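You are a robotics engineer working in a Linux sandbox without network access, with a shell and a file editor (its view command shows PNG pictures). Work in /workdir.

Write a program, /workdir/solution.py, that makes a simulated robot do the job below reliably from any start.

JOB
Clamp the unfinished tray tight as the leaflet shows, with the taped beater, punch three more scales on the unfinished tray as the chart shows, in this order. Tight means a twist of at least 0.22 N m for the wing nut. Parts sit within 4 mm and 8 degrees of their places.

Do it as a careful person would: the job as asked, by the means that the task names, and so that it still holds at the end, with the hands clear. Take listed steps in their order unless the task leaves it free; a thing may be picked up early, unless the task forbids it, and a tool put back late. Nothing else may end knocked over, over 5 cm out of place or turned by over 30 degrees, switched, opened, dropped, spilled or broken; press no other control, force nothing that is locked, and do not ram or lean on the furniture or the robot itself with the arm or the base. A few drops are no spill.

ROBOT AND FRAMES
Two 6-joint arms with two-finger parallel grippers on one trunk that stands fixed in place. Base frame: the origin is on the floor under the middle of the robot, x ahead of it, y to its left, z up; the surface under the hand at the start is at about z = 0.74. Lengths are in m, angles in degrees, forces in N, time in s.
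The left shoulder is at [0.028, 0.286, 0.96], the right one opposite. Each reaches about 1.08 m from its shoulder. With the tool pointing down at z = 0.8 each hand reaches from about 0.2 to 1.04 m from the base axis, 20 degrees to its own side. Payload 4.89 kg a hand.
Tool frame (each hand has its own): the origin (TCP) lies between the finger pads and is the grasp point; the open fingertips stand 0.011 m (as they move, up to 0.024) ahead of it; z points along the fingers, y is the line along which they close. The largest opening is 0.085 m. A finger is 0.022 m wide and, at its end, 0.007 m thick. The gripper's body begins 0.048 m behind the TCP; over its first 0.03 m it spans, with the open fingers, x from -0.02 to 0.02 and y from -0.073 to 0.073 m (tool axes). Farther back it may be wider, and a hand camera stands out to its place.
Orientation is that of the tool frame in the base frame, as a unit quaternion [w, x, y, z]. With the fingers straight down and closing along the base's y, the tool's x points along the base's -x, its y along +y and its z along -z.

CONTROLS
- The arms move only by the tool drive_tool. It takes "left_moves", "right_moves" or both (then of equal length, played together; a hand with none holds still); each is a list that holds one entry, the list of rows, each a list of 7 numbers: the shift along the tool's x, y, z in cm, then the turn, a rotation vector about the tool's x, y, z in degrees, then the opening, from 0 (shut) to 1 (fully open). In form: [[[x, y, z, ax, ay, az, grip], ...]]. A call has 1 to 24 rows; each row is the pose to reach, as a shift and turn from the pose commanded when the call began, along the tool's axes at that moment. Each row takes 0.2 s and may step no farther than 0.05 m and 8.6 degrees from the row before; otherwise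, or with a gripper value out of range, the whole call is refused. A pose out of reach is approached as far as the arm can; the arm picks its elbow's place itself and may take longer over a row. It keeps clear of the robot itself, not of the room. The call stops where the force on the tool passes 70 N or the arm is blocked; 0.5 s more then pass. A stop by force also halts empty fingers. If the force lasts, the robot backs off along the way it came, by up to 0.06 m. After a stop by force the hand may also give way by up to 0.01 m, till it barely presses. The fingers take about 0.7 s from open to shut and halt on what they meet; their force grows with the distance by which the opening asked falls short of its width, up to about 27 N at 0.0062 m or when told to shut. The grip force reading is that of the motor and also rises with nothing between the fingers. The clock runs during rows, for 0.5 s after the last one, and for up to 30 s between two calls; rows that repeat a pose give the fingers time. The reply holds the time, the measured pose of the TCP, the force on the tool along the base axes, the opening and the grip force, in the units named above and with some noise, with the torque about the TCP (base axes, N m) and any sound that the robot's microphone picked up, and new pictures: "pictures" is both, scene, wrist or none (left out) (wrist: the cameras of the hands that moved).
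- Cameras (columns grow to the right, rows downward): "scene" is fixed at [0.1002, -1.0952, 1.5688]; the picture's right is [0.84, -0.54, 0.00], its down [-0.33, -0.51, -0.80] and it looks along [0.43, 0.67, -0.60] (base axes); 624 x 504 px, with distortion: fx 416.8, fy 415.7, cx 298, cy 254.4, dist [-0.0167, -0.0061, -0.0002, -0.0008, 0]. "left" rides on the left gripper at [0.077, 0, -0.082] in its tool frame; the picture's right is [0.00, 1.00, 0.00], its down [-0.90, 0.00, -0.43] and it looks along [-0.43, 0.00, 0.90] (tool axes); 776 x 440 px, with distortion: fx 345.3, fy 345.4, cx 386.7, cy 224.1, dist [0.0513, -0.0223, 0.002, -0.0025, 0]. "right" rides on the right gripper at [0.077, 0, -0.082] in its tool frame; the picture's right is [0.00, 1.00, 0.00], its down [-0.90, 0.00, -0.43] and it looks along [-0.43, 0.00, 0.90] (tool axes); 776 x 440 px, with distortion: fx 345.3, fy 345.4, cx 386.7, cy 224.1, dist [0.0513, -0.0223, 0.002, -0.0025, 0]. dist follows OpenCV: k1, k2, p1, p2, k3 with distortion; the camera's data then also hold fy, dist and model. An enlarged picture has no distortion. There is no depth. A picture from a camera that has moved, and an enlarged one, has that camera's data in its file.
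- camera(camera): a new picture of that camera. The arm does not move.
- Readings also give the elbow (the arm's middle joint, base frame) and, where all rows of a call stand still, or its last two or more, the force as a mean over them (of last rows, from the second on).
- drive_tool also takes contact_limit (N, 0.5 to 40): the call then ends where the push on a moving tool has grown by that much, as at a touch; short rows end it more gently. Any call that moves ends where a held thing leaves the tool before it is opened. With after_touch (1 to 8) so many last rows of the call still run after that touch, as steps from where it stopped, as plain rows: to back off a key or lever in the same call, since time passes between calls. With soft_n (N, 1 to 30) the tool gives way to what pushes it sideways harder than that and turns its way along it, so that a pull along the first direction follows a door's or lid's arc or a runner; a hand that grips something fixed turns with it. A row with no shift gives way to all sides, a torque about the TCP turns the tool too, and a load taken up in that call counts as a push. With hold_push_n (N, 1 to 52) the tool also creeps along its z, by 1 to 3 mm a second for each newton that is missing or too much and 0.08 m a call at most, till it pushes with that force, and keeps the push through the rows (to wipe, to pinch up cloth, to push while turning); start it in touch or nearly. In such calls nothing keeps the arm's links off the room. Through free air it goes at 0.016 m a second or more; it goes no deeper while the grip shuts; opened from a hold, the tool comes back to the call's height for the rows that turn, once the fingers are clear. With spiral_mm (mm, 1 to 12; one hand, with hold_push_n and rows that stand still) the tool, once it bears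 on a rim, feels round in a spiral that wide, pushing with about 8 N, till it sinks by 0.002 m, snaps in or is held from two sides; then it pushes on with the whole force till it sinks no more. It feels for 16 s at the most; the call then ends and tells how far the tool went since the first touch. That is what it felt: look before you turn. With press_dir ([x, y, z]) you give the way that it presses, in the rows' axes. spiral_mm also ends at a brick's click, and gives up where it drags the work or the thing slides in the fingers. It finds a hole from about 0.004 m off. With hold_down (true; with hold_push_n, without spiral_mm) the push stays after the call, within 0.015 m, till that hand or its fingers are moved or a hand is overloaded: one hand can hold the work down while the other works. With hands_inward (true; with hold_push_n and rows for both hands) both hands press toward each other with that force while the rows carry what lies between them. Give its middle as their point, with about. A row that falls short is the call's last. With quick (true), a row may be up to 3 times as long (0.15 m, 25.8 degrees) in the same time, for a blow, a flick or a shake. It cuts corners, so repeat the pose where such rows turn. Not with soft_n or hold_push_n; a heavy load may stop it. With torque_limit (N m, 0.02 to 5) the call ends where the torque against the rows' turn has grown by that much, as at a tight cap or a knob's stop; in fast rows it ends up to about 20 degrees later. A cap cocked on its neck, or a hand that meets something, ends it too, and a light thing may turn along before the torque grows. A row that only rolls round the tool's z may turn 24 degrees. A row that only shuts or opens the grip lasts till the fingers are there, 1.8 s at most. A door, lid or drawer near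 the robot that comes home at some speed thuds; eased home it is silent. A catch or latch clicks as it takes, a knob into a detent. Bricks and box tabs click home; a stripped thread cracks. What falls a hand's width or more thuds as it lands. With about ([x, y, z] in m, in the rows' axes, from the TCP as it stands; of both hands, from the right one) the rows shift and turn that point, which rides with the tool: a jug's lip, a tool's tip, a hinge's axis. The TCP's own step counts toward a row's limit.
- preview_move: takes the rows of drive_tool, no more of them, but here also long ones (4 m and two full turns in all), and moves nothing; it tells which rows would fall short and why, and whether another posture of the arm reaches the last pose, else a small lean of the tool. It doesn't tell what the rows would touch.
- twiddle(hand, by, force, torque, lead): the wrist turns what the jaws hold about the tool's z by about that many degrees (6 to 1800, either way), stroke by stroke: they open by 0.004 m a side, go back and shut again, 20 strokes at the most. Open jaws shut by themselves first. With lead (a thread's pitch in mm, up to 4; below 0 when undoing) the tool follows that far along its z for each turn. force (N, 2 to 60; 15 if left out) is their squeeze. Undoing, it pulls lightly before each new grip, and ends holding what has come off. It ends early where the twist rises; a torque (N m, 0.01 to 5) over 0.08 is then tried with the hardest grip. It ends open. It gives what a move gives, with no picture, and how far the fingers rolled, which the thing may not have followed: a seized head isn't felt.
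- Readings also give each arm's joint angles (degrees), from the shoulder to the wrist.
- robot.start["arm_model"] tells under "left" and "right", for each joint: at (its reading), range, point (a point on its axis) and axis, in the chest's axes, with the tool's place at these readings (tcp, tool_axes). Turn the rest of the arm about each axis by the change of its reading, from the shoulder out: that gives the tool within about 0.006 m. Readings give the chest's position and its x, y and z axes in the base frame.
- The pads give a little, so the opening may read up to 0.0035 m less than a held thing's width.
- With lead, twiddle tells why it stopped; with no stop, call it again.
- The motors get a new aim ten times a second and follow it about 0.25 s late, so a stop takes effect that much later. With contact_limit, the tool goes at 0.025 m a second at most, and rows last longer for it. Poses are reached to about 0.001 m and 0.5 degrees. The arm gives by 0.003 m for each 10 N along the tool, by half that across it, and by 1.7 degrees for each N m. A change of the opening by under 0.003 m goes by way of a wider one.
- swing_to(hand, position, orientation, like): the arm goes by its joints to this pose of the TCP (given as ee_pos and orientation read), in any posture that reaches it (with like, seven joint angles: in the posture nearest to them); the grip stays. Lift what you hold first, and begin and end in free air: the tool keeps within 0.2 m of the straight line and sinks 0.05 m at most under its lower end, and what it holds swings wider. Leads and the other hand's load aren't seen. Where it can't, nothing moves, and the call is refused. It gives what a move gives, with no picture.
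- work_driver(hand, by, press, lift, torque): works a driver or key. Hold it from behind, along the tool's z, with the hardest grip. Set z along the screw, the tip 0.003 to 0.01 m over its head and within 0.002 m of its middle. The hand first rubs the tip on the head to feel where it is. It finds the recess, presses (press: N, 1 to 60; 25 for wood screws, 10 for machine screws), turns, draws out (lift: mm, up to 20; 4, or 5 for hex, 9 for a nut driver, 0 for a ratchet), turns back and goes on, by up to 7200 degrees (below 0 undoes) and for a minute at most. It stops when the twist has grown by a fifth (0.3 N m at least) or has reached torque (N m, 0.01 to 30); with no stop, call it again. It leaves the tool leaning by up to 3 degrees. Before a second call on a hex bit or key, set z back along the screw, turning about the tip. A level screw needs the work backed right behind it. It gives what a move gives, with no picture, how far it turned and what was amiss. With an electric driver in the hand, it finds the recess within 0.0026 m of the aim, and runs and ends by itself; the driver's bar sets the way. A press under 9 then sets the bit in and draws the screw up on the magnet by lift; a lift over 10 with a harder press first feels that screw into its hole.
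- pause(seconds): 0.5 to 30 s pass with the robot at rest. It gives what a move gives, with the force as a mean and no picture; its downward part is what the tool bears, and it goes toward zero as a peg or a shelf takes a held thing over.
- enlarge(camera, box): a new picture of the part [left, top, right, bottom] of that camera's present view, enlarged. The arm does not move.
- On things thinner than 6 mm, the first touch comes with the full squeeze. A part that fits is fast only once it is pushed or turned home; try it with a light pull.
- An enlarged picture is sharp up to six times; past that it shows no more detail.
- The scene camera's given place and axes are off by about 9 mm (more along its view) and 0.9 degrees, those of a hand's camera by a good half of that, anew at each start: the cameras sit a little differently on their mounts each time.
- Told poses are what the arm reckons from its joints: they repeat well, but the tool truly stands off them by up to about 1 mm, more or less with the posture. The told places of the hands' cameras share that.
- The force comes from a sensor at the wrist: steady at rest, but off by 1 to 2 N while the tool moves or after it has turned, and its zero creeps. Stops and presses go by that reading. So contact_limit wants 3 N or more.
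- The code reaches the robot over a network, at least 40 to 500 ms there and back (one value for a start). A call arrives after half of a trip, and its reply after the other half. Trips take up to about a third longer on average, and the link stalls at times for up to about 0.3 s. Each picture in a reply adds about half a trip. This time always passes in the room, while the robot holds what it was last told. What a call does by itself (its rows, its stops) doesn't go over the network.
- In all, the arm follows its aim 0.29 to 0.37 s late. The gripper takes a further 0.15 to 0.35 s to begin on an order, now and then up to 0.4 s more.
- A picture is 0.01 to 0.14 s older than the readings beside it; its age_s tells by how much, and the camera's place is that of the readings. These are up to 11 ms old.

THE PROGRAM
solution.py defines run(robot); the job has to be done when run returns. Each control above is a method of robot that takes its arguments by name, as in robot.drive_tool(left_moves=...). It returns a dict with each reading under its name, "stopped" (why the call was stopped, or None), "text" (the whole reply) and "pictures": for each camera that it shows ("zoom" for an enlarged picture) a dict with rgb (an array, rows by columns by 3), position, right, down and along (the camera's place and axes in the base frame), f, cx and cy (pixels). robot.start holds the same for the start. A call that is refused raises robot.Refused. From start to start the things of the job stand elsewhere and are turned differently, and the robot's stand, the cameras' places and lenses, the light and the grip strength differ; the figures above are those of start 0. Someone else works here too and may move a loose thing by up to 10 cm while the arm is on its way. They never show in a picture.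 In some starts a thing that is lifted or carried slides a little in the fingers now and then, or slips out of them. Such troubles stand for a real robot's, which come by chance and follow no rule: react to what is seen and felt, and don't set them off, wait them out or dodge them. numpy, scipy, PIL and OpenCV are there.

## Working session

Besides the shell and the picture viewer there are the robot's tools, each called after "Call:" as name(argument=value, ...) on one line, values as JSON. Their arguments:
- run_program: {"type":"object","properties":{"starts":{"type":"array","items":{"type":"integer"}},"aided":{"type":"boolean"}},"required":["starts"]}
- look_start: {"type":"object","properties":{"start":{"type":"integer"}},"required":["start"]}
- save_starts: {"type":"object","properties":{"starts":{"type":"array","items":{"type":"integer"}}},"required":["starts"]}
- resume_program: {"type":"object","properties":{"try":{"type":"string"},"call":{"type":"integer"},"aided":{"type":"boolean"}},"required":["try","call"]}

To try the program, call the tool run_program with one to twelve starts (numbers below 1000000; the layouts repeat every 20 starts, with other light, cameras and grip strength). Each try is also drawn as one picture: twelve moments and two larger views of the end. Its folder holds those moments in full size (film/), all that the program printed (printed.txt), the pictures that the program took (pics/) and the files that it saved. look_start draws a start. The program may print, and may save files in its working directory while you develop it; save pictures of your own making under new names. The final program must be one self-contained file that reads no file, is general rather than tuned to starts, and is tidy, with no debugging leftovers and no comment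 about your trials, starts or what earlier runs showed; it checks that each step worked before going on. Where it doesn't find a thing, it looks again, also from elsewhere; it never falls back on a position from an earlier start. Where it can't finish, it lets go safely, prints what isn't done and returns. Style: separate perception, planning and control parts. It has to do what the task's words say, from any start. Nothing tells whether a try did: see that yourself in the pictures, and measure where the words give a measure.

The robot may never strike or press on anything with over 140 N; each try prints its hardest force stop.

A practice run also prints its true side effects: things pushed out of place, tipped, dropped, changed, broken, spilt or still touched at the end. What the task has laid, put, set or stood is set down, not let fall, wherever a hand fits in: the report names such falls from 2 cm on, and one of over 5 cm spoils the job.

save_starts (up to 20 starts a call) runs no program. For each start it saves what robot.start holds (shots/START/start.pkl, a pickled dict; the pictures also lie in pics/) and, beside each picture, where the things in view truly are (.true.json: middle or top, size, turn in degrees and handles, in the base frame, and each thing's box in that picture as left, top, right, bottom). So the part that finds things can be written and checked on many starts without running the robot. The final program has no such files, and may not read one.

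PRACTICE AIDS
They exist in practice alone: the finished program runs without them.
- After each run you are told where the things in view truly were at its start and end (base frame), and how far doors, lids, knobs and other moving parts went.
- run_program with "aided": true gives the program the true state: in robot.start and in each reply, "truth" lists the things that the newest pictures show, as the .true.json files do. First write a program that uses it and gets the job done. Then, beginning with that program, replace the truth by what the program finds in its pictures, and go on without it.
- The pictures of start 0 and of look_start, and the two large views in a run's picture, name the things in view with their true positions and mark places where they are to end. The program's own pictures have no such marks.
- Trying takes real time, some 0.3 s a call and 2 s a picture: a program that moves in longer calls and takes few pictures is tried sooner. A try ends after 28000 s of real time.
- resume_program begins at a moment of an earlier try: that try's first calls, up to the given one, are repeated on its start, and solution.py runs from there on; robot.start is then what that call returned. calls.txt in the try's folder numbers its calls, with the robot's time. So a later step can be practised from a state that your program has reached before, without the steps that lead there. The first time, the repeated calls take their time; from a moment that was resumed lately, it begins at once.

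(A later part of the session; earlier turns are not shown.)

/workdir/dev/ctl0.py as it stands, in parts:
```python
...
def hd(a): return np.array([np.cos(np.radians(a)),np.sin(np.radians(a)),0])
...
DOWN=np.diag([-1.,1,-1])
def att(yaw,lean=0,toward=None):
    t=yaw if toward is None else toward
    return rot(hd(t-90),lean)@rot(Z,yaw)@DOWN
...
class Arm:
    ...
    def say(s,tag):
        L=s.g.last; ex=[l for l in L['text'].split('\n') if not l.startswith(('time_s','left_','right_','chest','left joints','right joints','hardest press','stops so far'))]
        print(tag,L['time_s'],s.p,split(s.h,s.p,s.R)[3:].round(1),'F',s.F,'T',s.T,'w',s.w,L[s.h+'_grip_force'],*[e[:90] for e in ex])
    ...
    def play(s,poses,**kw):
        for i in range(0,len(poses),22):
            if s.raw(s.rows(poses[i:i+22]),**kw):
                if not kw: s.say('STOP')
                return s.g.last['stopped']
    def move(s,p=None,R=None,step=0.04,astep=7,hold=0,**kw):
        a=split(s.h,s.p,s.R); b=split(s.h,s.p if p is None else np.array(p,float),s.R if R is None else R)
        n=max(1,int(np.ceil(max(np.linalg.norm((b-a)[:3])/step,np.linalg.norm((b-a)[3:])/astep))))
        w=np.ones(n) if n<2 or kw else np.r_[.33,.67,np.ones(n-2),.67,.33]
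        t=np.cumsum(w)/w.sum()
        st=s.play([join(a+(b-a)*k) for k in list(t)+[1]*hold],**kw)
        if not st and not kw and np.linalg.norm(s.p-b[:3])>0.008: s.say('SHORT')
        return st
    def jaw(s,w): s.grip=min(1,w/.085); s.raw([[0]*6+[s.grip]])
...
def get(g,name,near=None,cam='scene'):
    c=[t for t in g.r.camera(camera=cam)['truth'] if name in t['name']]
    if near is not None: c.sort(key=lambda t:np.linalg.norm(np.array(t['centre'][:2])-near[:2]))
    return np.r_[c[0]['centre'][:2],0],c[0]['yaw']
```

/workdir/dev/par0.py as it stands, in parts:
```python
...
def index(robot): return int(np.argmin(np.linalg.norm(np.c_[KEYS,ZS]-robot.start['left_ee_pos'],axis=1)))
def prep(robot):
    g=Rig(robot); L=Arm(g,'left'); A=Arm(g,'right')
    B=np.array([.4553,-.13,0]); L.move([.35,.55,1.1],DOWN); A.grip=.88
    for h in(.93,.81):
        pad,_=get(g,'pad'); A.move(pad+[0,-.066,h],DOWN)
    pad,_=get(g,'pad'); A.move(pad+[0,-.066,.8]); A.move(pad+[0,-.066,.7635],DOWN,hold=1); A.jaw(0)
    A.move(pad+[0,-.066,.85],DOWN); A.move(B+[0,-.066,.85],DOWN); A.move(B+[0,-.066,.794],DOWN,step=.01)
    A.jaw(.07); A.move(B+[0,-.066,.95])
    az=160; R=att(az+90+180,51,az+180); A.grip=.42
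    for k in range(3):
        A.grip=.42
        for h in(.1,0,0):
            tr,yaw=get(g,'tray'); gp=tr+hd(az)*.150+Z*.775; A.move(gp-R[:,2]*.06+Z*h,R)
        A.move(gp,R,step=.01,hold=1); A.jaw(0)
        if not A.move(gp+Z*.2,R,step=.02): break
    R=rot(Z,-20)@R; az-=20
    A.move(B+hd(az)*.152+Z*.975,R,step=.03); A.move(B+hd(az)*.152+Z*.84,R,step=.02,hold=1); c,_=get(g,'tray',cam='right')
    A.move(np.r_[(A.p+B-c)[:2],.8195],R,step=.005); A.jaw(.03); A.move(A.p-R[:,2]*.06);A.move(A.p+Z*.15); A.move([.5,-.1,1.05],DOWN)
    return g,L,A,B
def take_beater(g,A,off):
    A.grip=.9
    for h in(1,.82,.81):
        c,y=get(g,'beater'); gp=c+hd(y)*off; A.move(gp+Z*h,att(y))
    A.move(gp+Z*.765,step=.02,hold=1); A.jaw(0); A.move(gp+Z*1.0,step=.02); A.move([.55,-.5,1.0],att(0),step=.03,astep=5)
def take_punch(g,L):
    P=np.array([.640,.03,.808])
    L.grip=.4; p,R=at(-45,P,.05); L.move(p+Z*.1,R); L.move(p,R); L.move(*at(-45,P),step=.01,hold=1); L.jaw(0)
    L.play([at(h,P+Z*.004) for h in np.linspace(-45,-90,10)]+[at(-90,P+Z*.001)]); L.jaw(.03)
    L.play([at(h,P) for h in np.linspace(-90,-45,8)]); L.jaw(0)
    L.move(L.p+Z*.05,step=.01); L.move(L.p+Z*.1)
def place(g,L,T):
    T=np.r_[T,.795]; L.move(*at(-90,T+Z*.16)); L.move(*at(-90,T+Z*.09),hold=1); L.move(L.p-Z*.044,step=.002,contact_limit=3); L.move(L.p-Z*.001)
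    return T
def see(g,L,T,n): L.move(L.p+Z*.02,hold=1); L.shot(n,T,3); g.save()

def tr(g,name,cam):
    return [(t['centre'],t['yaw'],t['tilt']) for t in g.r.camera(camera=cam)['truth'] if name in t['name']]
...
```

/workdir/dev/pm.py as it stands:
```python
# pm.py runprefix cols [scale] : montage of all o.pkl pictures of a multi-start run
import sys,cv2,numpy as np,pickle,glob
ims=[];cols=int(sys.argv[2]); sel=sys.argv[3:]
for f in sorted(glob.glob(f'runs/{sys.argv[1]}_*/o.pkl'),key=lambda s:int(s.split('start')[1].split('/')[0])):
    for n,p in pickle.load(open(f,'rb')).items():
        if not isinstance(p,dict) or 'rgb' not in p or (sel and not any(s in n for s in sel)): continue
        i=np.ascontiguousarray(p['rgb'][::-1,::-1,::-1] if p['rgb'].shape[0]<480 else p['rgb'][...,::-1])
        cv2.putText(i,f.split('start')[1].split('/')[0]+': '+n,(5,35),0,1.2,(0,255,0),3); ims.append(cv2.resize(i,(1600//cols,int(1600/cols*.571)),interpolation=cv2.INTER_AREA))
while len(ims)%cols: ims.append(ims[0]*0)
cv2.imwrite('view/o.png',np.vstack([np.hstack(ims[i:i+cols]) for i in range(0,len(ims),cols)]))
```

Call:
run_program(starts=[28,48,68,88,108,128], aided=true)

```text
start 28: the program ran to its end; ended at 237 s after 117 calls; force stops 0; side effects: bench punch is still touched; picture: runs/032_start28/film.png
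truly, at the start (base frame, m): ring pad middle [0.694, -0.155, 0.747], turned -172.0 degrees; unfinished tray middle [0.729, -0.612, 0.761], turned -92.0 degrees; clamp strap middle [0.304, -0.046, 0.746], turned -41.0 degrees; clamp strap middle [0.349, -0.402, 0.746], turned -36.0 degrees; wing nut middle [0.294, 0.052, 0.753], turned 45.0 degrees; wing nut middle [0.454, -0.404, 0.753], turned 147.0 degrees; taped beater middle [0.524, 0.15, 0.755], turned -8.0 degrees; orange punch middle [0.639, 0.03, 0.796], turned 0.0 degrees; clamping leaflet middle [0.914, -0.184, 0.873], turned -90.0 degrees
truly, at the end (base frame, m): ring pad middle [0.69, -0.166, 0.747], turned -172.0 degrees; unfinished tray middle [0.456, -0.13, 0.802], turned -113.0 degrees; clamp strap middle [0.304, -0.046, 0.746], turned -41.0 degrees; clamp strap middle [0.349, -0.402, 0.746], turned -36.0 degrees; wing nut middle [0.294, 0.052, 0.753], turned 45.0 degrees; wing nut middle [0.454, -0.404, 0.753], turned 147.0 degrees; taped beater middle [0.446, -0.275, 0.838], turned -4.0 degrees; orange punch middle [0.459, -0.168, 0.856], turned -90.0 degrees; clamping leaflet middle [0.914, -0.184, 0.873], turned -90.0 degrees
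STOP 16.6 [ 0.6941 -0.2207  0.8497] [ 0.  -0.2  0. ] F [0.  0.4 0. ] T [-0.05  0.01 -0.02] w 0.0 20.5 stopped in row 5 (right hand): the held thing left the tool; the commanded pose is now the
(0, 0, 0.02, 1) dt0.1  [] [([0.489, -0.176, 1.008], 0.0, 0)]
(0, 0, 0.035, 1) dt0.0  [] [([0.476, -0.175, 1.015], 0.0, 1)]
(0, 0, 0.07, 0) dt0.2  [] [([0.456, -0.177, 1.005], 0.0, 7)]
0.06 [([0.44, -0.176, 0.968], 0.0, 1)]

start 48: the program ran to its end; ended at 281 s after 133 calls; force stops 0; side effects: bench punch tipped; picture: runs/032_start48/film.png
truly, at the start (base frame, m): ring pad middle [0.694, -0.155, 0.747], turned -172.0 degrees; unfinished tray middle [0.729, -0.612, 0.761], turned -92.0 degrees; clamp strap middle [0.304, -0.046, 0.746], turned -41.0 degrees; clamp strap middle [0.349, -0.402, 0.746], turned -36.0 degrees; wing nut middle [0.294, 0.052, 0.753], turned 45.0 degrees; wing nut middle [0.454, -0.404, 0.753], turned 147.0 degrees; taped beater middle [0.524, 0.15, 0.755], turned -8.0 degrees; orange punch middle [0.639, 0.03, 0.796], turned 0.0 degrees; clamping leaflet middle [0.914, -0.184, 0.873], turned -90.0 degrees
truly, at the end (base frame, m): unfinished tray middle [0.457, -0.129, 0.805], turned -112.0 degrees; clamp strap middle [0.304, -0.046, 0.746], turned -41.0 degrees; clamp strap middle [0.349, -0.402, 0.746], turned -36.0 degrees; wing nut middle [0.294, 0.052, 0.753], turned 45.0 degrees; wing nut middle [0.454, -0.404, 0.753], turned 147.0 degrees; taped beater middle [0.582, -0.639, 0.755], turned -11.0 degrees; orange punch middle [0.464, -0.124, 0.802], turned -123.0 degrees; clamping leaflet middle [0.914, -0.184, 0.873], turned -90.0 degrees
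STOP 120.7 [ 0.5109 -0.1613  0.961 ] [-55.   -0.3 -89.9] F [ 3.5  6.3 -1.6] T [-0.68  0.37 -0.23] w 0.0 29.8 heard: thud stopped in row 11 (left hand): the held thing left the tool; the commanded pose is now the
  L 0.0109 0.0 [ 0.3 -0.3 -0.6] [([0.464, -0.124, 0.802], -123.0, 90)]
(0, 0, 0.02, 1) dt0.1  [] [([0.488, -0.176, 1.005], 0.0, 5)]
  L 0.0109 0.0 [ 0.  -0.3 -0.2] [([0.464, -0.124, 0.802], -123.0, 90)]
(0, 0, 0.035, 1) dt0.3  [] [([0.473, -0.177, 1.006], 0.0, 0)]
  L 0.0109 0.1 [ 0.1  0.  -0.8] [([0.464, -0.124, 0.802], -123.0, 90)]
(0, 0, 0.07, 0) dt0.2  [] [([0.457, -0.176, 1.006], 0.0, 5)]
STOP 252.4 [ 0.5981 -0.5796  1.046 ] [ 0.  -0.  -0.1] F [ 0.  -0.2 -0.2] T [ 0.02 -0.01 -0.01] w 0.0 29.1 heard: thud stopped in row 10 (right hand): the held thing left the tool; the commanded pose is now th
  L 0.0109 0.2 [ 0.4  0.6 -0.1] [([0.464, -0.124, 0.802], -123.0, 90)]
0.03 [([0.582, -0.639, 0.755], -11.0, 180)]

start 68: the program ran to its end; ended at 211 s after 119 calls; force stops 0; side effects: bench punch tipped; bench punch is still touched; picture: runs/032_start68/film.png
truly, at the start (base frame, m): ring pad middle [0.694, -0.155, 0.747], turned -172.0 degrees; unfinished tray middle [0.729, -0.612, 0.761], turned -92.0 degrees; clamp strap middle [0.304, -0.046, 0.746], turned -41.0 degrees; clamp strap middle [0.349, -0.402, 0.746], turned -36.0 degrees; wing nut middle [0.294, 0.052, 0.753], turned 45.0 degrees; wing nut middle [0.454, -0.404, 0.753], turned 147.0 degrees; taped beater middle [0.524, 0.15, 0.755], turned -8.0 degrees; orange punch middle [0.639, 0.03, 0.796], turned 0.0 degrees
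truly, at the end (base frame, m): ring pad middle [0.455, -0.131, 0.777], turned -172.0 degrees; unfinished tray middle [0.455, -0.131, 0.805], turned -112.0 degrees; clamp strap middle [0.304, -0.046, 0.746], turned -41.0 degrees; clamp strap middle [0.349, -0.402, 0.746], turned -36.0 degrees; wing nut middle [0.294, 0.052, 0.753], turned 45.0 degrees; wing nut middle [0.454, -0.404, 0.753], turned 147.0 degrees; taped beater middle [0.441, -0.271, 0.841], turned -2.0 degrees; orange punch middle [0.459, -0.169, 0.849], turned -90.0 degrees; clamping leaflet middle [0.914, -0.184, 0.873], turned -90.0 degrees
(0, 0.015, 0.035, 1) dt-0.2  [] [([0.474, -0.177, 1.008], 0.0, 1)]
(0, 0.03, 0.075, 0) dt-0.2  [] [([0.445, -0.177, 1.007], 0.0, 0)]
(0, 0.015, 0.075, 0) dt-0.2  [] [([0.444, -0.175, 1.008], -1.0, 1)]
0.045 [([0.441, -0.177, 0.952], 0.0, 1)]

start 88: the program ran to its end; ended at 230 s after 130 calls; force stops 2, the hardest at 70 N; side effects: bench punch tipped; bench punch is still touched; picture: runs/032_start88/film.png
truly, at the start (base frame, m): ring pad middle [0.694, -0.155, 0.747], turned -172.0 degrees; unfinished tray middle [0.729, -0.612, 0.761], turned -92.0 degrees; clamp strap middle [0.304, -0.046, 0.746], turned -41.0 degrees; clamp strap middle [0.349, -0.402, 0.746], turned -36.0 degrees; wing nut middle [0.294, 0.052, 0.753], turned 45.0 degrees; wing nut middle [0.454, -0.404, 0.753], turned 147.0 degrees; taped beater middle [0.524, 0.15, 0.755], turned -8.0 degrees; orange punch middle [0.639, 0.03, 0.796], turned 0.0 degrees; clamping leaflet middle [0.914, -0.184, 0.873], turned -90.0 degrees
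truly, at the end (base frame, m): unfinished tray middle [0.456, -0.13, 0.805], turned -113.0 degrees; clamp strap middle [0.304, -0.046, 0.746], turned -41.0 degrees; clamp strap middle [0.349, -0.402, 0.746], turned -36.0 degrees; wing nut middle [0.294, 0.052, 0.753], turned 45.0 degrees; wing nut middle [0.454, -0.404, 0.753], turned 147.0 degrees; taped beater middle [0.58, -0.58, 0.755], turned 0.0 degrees; orange punch middle [0.46, -0.17, 0.849], turned -90.0 degrees; clamping leaflet middle [0.914, -0.184, 0.873], turned -90.0 degrees
  L 0.0124 5.4 [-0.3  0.6  2.1] [([0.51, -0.168, 0.843], -90.0, 4)]
(0, 0.015, 0.035, 1) dt0.0  [] [([0.474, -0.176, 1.007], 0.0, 21)]
STOP 132.6 [ 0.6011 -0.5807  0.9737] [ 0.  -0.3 -0. ] F [ 0.8 -1.3 -1.3] T [0.14 0.08 0.06] w 0.0 24.2 stopped in row 10 (right hand): the held thing left the tool; the commanded pose is now th
  L 0.0124 5.6 [0.9 0.4 1.9] [([0.494, -0.173, 0.841], -90.0, 18)]
(0, 0.03, 0.075, 0) dt0.7  [] [([0.585, -0.575, 0.755], 6.0, 0)]
SHORT 161.3 [ 0.5999 -0.5803  0.7933] [-0.6 -0.2 -0. ] F [-13.8   6.2  66.9] T [0.29 0.61 0.01] w 0.0 23.2
STOP 165.8 [ 0.6034 -0.5748  0.7523] [0.1 0.  4.2] F [-2.6  0.2  5.2] T [ 0.04 -0.04 -0.02] w 0.0808 1.3 stopped in row 2 (right hand): the force on the tool passed its limit at 70 N (the reading
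SHORT 171.2 [ 0.6048 -0.5759  1.0315] [0.2 0.  4.4] F [-0.1  0.1 -3.9] T [ 0.03 -0.07  0.04] w 0.0467 31.5
  L 0.0124 5.7 [ 0.3  0.  -0.3] [([0.478, -0.172, 0.833], -90.0, 37)]
(0, 0.015, 0.075, 0) dt-0.2 its limit at 70 N (the readings are from after the stop) (hand on the other arm) ['stops so far: 2, the hardest at 70 N'] [([0.444, -0.176, 1.007], 0.0, 1)]
STOP 207.0 [ 0.602  -0.5824  0.9327] [ 0.3 -0.1 -0. ] F [ 0.9 -1.8 -2.7] T [0.19 0.08 0.01] w 0.0 24.9 stopped in row 9 (right hand): the held thing left the tool; the commanded pose is now the
  L 0.0124 5.2 [ 0.1 -0.1  0.1] [([0.46, -0.17, 0.829], -90.0, 53)]
0.018 [([0.58, -0.58, 0.755], 0.0, 0)]

start 108: the program ran to its end; ended at 255 s after 138 calls; force stops 2, the hardest at 72 N; side effects: bench punch tipped; picture: runs/032_start108/film.png
truly, at the start (base frame, m): ring pad middle [0.694, -0.155, 0.747], turned -172.0 degrees; unfinished tray middle [0.729, -0.612, 0.761], turned -92.0 degrees; clamp strap middle [0.304, -0.046, 0.746], turned -41.0 degrees; clamp strap middle [0.349, -0.402, 0.746], turned -36.0 degrees; wing nut middle [0.294, 0.052, 0.753], turned 45.0 degrees; wing nut middle [0.454, -0.404, 0.753], turned 147.0 degrees; taped beater middle [0.524, 0.15, 0.755], turned -8.0 degrees; orange punch middle [0.639, 0.03, 0.796], turned 0.0 degrees; clamping leaflet middle [0.914, -0.184, 0.873], turned -90.0 degrees
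truly, at the end (base frame, m): ring pad middle [0.456, -0.131, 0.777], turned -172.0 degrees; unfinished tray middle [0.455, -0.13, 0.805], turned -114.0 degrees; clamp strap middle [0.349, -0.402, 0.746], turned -36.0 degrees; wing nut middle [0.454, -0.404, 0.753], turned 147.0 degrees; taped beater middle [0.592, -0.357, 0.755], turned 62.0 degrees; orange punch middle [0.509, -0.121, 0.802], turned 95.0 degrees; clamping leaflet middle [0.914, -0.184, 0.873], turned -90.0 degrees
STOP 36.9 [ 0.5884 -0.5623  0.8916] [-17.5 -48.2  70. ] F [ 0.1  0.2 -3.3] T [-0.14 -0.33 -0.05] w 0.0 29.1 stopped in row 10 (right hand): the held thing left the tool; the commanded pose is now th
(0.05, 0.05, 0.075, 0) dt-0.1  [] [([0.49, -0.176, 1.013], 0.0, 11)]
STOP 149.2 [ 0.6002 -0.5798  0.8499] [-0.2 -0.1  0.3] F [-0.3 -0.2 -0.2] T [ 0.01 -0.04  0.01] w 0.0 30.3 stopped in row 6 (right hand): the held thing left the tool; the commanded pose is now the
SHORT 151.6 [ 0.6002 -0.5798  0.7935] [-0.5 -0.2  0.5] F [-11.1   7.5  66.3] T [ 0.25  0.53 -0.03] w 0.0 29.3
SHORT 156.4 [ 0.6054 -0.5806  0.7539] [ 0.  -0.1  1. ] F [-10.9   2.1  40.9] T [0.11 0.26 0.06] w 0.0763 22.7
STOP 158.6 [ 0.606  -0.5812  0.7979] [0.1 0.  1. ] F [-0.8 -1.1 -0.1] T [ 0.15 -0.08 -0.01] w 0.03 1.9 stopped in row 5 (right hand): the held thing left the tool; the commanded pose is now the
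(0.05, 0.03, 0.075, 0) dt-0.1  ['stops so far: 1, the hardest at 70 N'] [([0.637, -0.58, 0.755], 1.0, 0)]
STOP 185.6 [ 0.6007 -0.5802  0.7937] [-0.2 -0.   0.5] F [-0.8 -0.1  4.8] T [ 0.    0.02 -0.03] w 0.0 28.6 stopped in row 8 (right hand): the force on the tool passed its limit at 72 N (the reading
(0.05, 0.015, 0.04, 1) dt-0.1  ['stops so far: 2, the hardest at 72 N'] [([0.494, -0.176, 1.004], 0.0, 4)]
STOP 216.9 [ 0.5979 -0.5807  1.001 ] [-0.  -0.2 -0.3] F [-0.6  0.2  0. ] T [-0.03 -0.08 -0.02] w 0.0 17.0 heard: thud stopped in row 13 (right hand): the held thing left the tool; the commanded pose is now th
SHORT 221.3 [ 0.5995 -0.5802  0.7934] [-0.3 -0.2 -0.3] F [-14.2   6.8  67.2] T [ 0.18  0.51 -0.03] w 0.0 28.4
SHORT 226.8 [ 0.6449 -0.5789  0.7445] [ 0.  -0.2  0.2] F [-2.2 -0.2 14.7] T [ 0.03  0.07 -0.03] w 0.0833 9.2
STOP 233.9 [ 0.6452 -0.5787  0.7711] [ 0.1 -0.3 -0.1] F [ 2.  -2.3 11.2] T [ 0.08 -0.06 -0.16] w 0.0468 38.6 stopped in row 4 (right hand): the held thing left the tool; the commanded pose is now the
STOP 247.9 [ 0.4938 -0.255   0.9231] [-1.3 -0.2  1.7] F [-0.9 -0.6  0. ] T [ 0.05 -0.08 -0.01] w 0.0 28.2 stopped in row 14 (right hand): the held thing left the tool; the commanded pose is now th
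0.03 [([0.592, -0.357, 0.755], 62.0, 0)]

start 128: the program crashed; ended at 137 s after 68 calls; force stops 3, the hardest at 78 N; side effects: bench punch is still touched; picture: runs/032_start128/film.png
truly, at the start (base frame, m): ring pad middle [0.694, -0.155, 0.747], turned -172.0 degrees; unfinished tray middle [0.729, -0.612, 0.761], turned -92.0 degrees; clamp strap middle [0.304, -0.046, 0.746], turned -41.0 degrees; clamp strap middle [0.349, -0.402, 0.746], turned -36.0 degrees; wing nut middle [0.294, 0.052, 0.753], turned 45.0 degrees; wing nut middle [0.454, -0.404, 0.753], turned 147.0 degrees; taped beater middle [0.524, 0.15, 0.755], turned -8.0 degrees; orange punch middle [0.639, 0.03, 0.796], turned 0.0 degrees
truly, at the end (base frame, m): ring pad middle [0.694, -0.165, 0.747], turned -172.0 degrees; unfinished tray middle [0.454, -0.128, 0.803], turned -113.0 degrees; clamp strap middle [0.304, -0.046, 0.746], turned -41.0 degrees; clamp strap middle [0.349, -0.402, 0.746], turned -36.0 degrees; wing nut middle [0.294, 0.052, 0.753], turned 45.0 degrees; wing nut middle [0.454, -0.404, 0.753], turned 147.0 degrees; taped beater middle [0.525, 0.151, 0.755], turned -9.0 degrees; orange punch middle [0.51, -0.168, 0.841], turned -90.0 degrees; clamping leaflet middle [0.914, -0.184, 0.873], turned -90.0 degrees
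STOP 16.9 [ 0.6945 -0.2207  0.8502] [ 0.1 -0.1  0. ] F [ 0.1  0.3 -0.5] T [-0.04  0.01 -0.01] w 0.0 16.3 stopped in row 5 (right hand): the held thing left the tool; the commanded pose is now the
STOP 76.6 [0.5445 0.1476 0.9181] [ 0.2 -0.4 -8.1] F [0.1 0.2 0. ] T [-0.01  0.04  0.  ] w 0.0 14.3 stopped in row 11 (right hand): the held thing left the tool; the commanded pose is now th
STOP 118.7 [ 0.5731 -0.3129  0.7635] [-1.6 -0.8 -5.3] F [ 1.5 -2.2 -1.4] T [ 0.08  0.07 -0.13] w 0.0808 0.0 stopped in row 11 (right hand): the force on the tool passed its limit at 70 N (the readin
STOP 122.1 [ 0.5732 -0.3247  0.7699] [-1.8 -1.6 -6.2] F [  2.7 -15.5  -0.1] T [ 0.39 -0.1  -0.33] w 0.0485 20.6 stopped in row 4 (right hand): the force on the tool passed its limit at 76 N (the reading
  L 0.0123 3.4 [0.7 0.1 2.6] [([0.51, -0.168, 0.84], -90.0, 3)]
STOP 136.9 [ 0.5735 -0.3302  0.7716] [-2.7 -2.2 -7.6] F [ 7.1 -7.4 -4.7] T [ 0.08 -0.02 -0.25] w 0.038 18.3 stopped in row 4 (right hand): the force on the tool passed its limit at 78 N (the reading
Traceback (most recent call last):
  File "solution.py", line 155, in run
    r=blow(g,A,p,[(.295-ov,0),(.148-ov,0)]+[(-ov,0)]*(1+hold)+[(.145-ov,0)]); print((l,d,ov,hold),r); se(T,f'{l} {d} {ov} {hold}')
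  File "solution.py", line 138, in blow
    A.move(*ps[0],hold=1); t=g.last['time_s']; st=A.raw(A.rows(ps[1:]),quick=True); dt=g.last['time_s']-t-.9-.2*(len(ps)-1)
                                                  ~~~~~^^^^^^^^^^^^^^^^^^^^^^^^^^^
  File "solution.py", line 45, in raw
    s.g.last=s.g.r.drive_tool(**{s.h+'_moves':[[[float(x) for x in r] for r in rows]]},**kw); return s.g.last['stopped']
             ~~~~~~~~~~~~~~~~^^^^^^^^^^^^^^^^^^^^^^^^^^^^^^^^^^^^^^^^^^^^^^^^^^^^^^^^^^^^^^^
Refused: row 1 steps farther than a row can; nothing moved
```

```bash
cd /workdir; python dev/pm.py $(ls runs | tail -1 | cut -c1-3) 4
```

```text
(no output)
```

View /workdir/view/o.png

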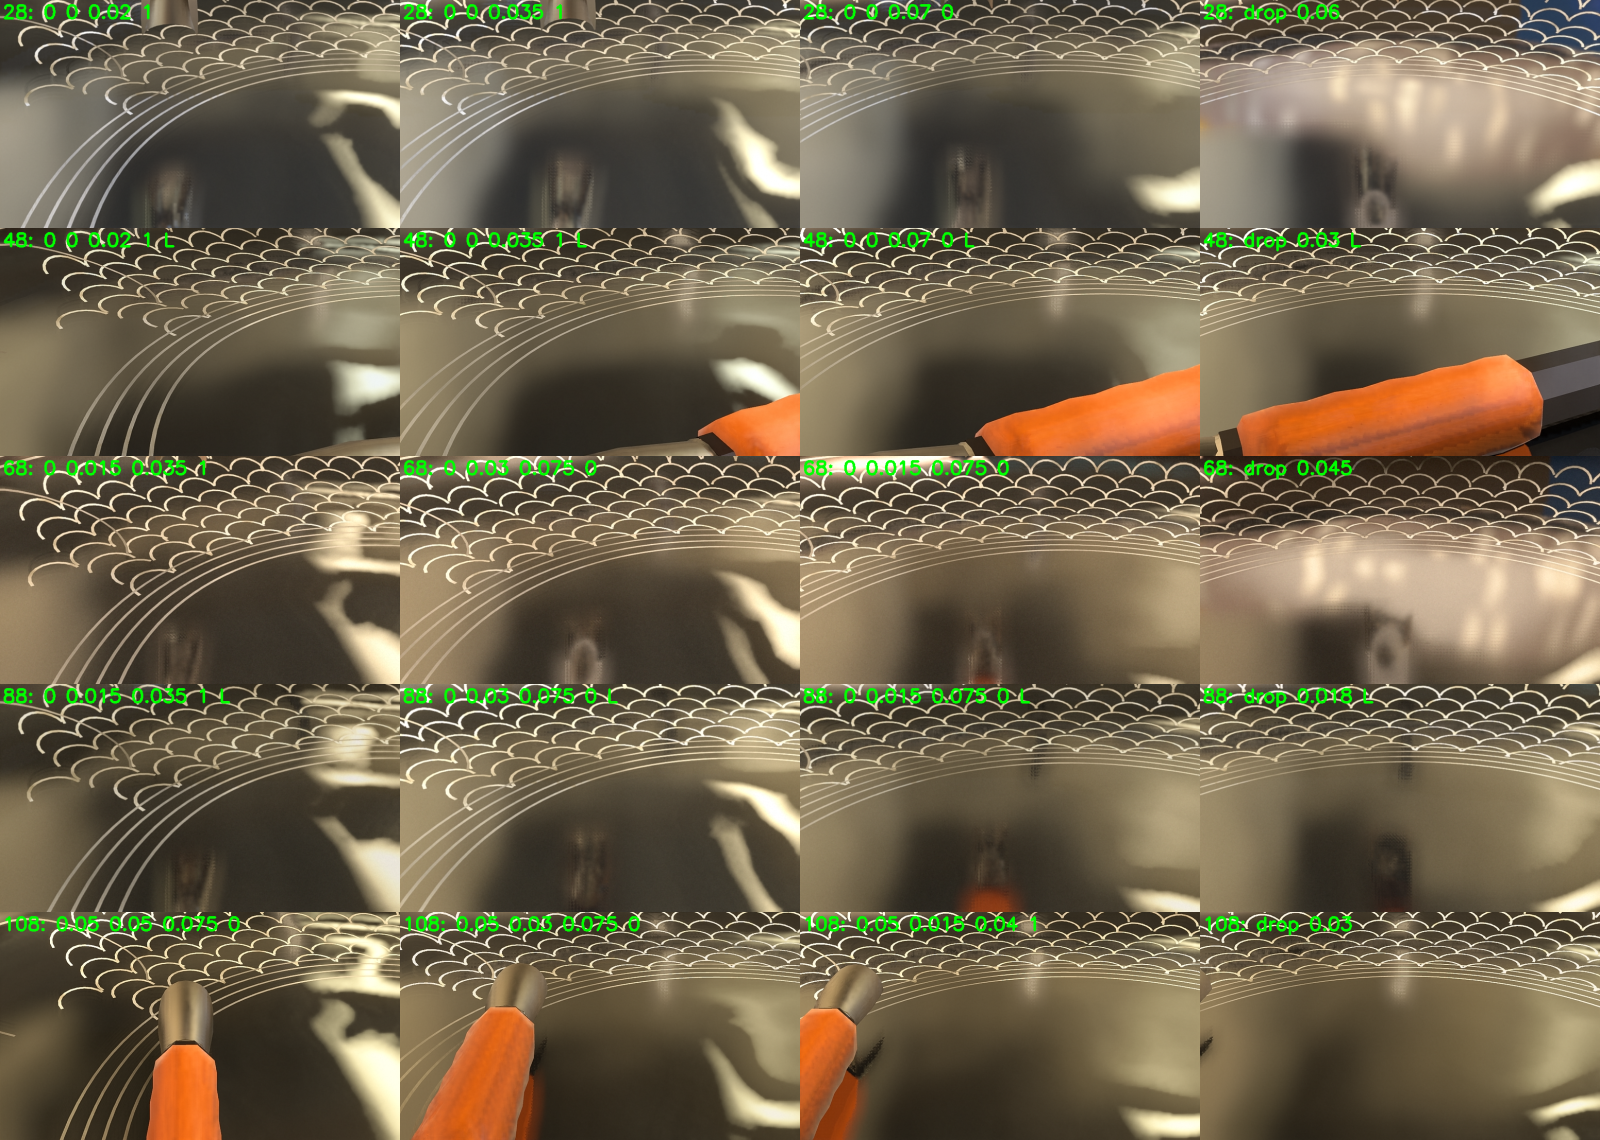

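```bash
cd /workdir; python - <<'EOF'
s=open('dev/par0.py').read()
s=s.replace("""    for h in(.93,.81):
        pad,_=get(g,'pad'); A.move(pad+[0,-.066,h],DOWN)
    pad,_=get(g,'pad'); A.move(pad+[0,-.066,.8]); A.move(pad+[0,-.066,.7635],DOWN,hold=1); A.jaw(0)
    A.move(pad+[0,-.066,.85],DOWN); A.move(B+[0,-.066,.85],DOWN); A.move""","""    for k in range(4):
        A.grip=.88
        for h in(.87,.81):
            pad,_=get(g,'pad'); A.move(pad+[0,-.066,h],DOWN)
        pad,_=get(g,'pad'); A.move(pad+[0,-.066,.8]); A.move(pad+[0,-.066,.76],DOWN,hold=1); A.jaw(0)
        if not A.move(pad+[0,-.066,.85],DOWN): break
    A.move(B+[0,-.066,.85],DOWN); A.move""")
s=s.replace("""    A.grip=.9
    for h in(1,.82,.81):
        c,y=get(g,'beater'); gp=c+hd(y)*off; A.move(gp+Z*h,att(y))
    A.move(gp+Z*.765,step=.02,hold=1); A.jaw(0); A.move(gp+Z*1.0,step=.02); A.move""","""    for k in range(4):
        A.grip=.9
        for h in(1,.82,.81):
            c,y=get(g,'beater'); gp=c+hd(y)*off; A.move(gp+Z*h,att(y))
        A.move(gp+Z*.765,step=.02,hold=1); A.jaw(0)
        if not A.move(gp+Z*1.0,step=.02): break
    A.move""")
open('dev/par0.py','w').write(s)
s=open('dev/ctl0.py').read()
s=s.replace("if not kw: s.say('STOP')","if not kw: print('STOP',s.g.last['time_s'],s.p,s.g.last['stopped'][:70])")
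open('dev/ctl0.py','w').write(s)
EOF
cat dev/ctl0.py dev/pun0.py dev/par0.py > solution.py; cat >> solution.py <<'EOF'
def run(robot):
    i=index(robot); g,L,A,B=prep(robot)
    take_beater(g,A,.02); take_punch(g,L)
    H,d,light,gap=[(.02,0,0,0),(.035,0,0,0),(.05,0,0,0),(.065,0,0,0),(.09,0,0,0),(.25,0,0,0),(.02,0,1,0),(.035,0,1,0),(.055,0,1,0),(.035,0,0,1),(.035,0,1,1),(.16,.08,0,0)][i]
    T=place(g,L,[.47,-.17]); p=T-Y*.006-X*d; p[2]=.917+H
    if gap: L.move(L.p+Z*.003,hold=1)
    if light: L.jaw(.0105)
    A.move(p+Z*.03,DOWN,hold=1); c=tr(g,'beater','right')[0][0]; A.move(A.p+np.r_[p[0]-.02,p[1],.906+H]-c,hold=1); print(H,d,light,gap,tr(g,'beater','right'),tr(g,'punch','left'),L.F); A.jaw(.085); A.move(A.p+Z*.05); print(tr(g,'punch','left'))
    L.jaw(0); see(g,L,T,f'{H} {d} {light} {gap}')
EOF
```

```text
(no output)
```

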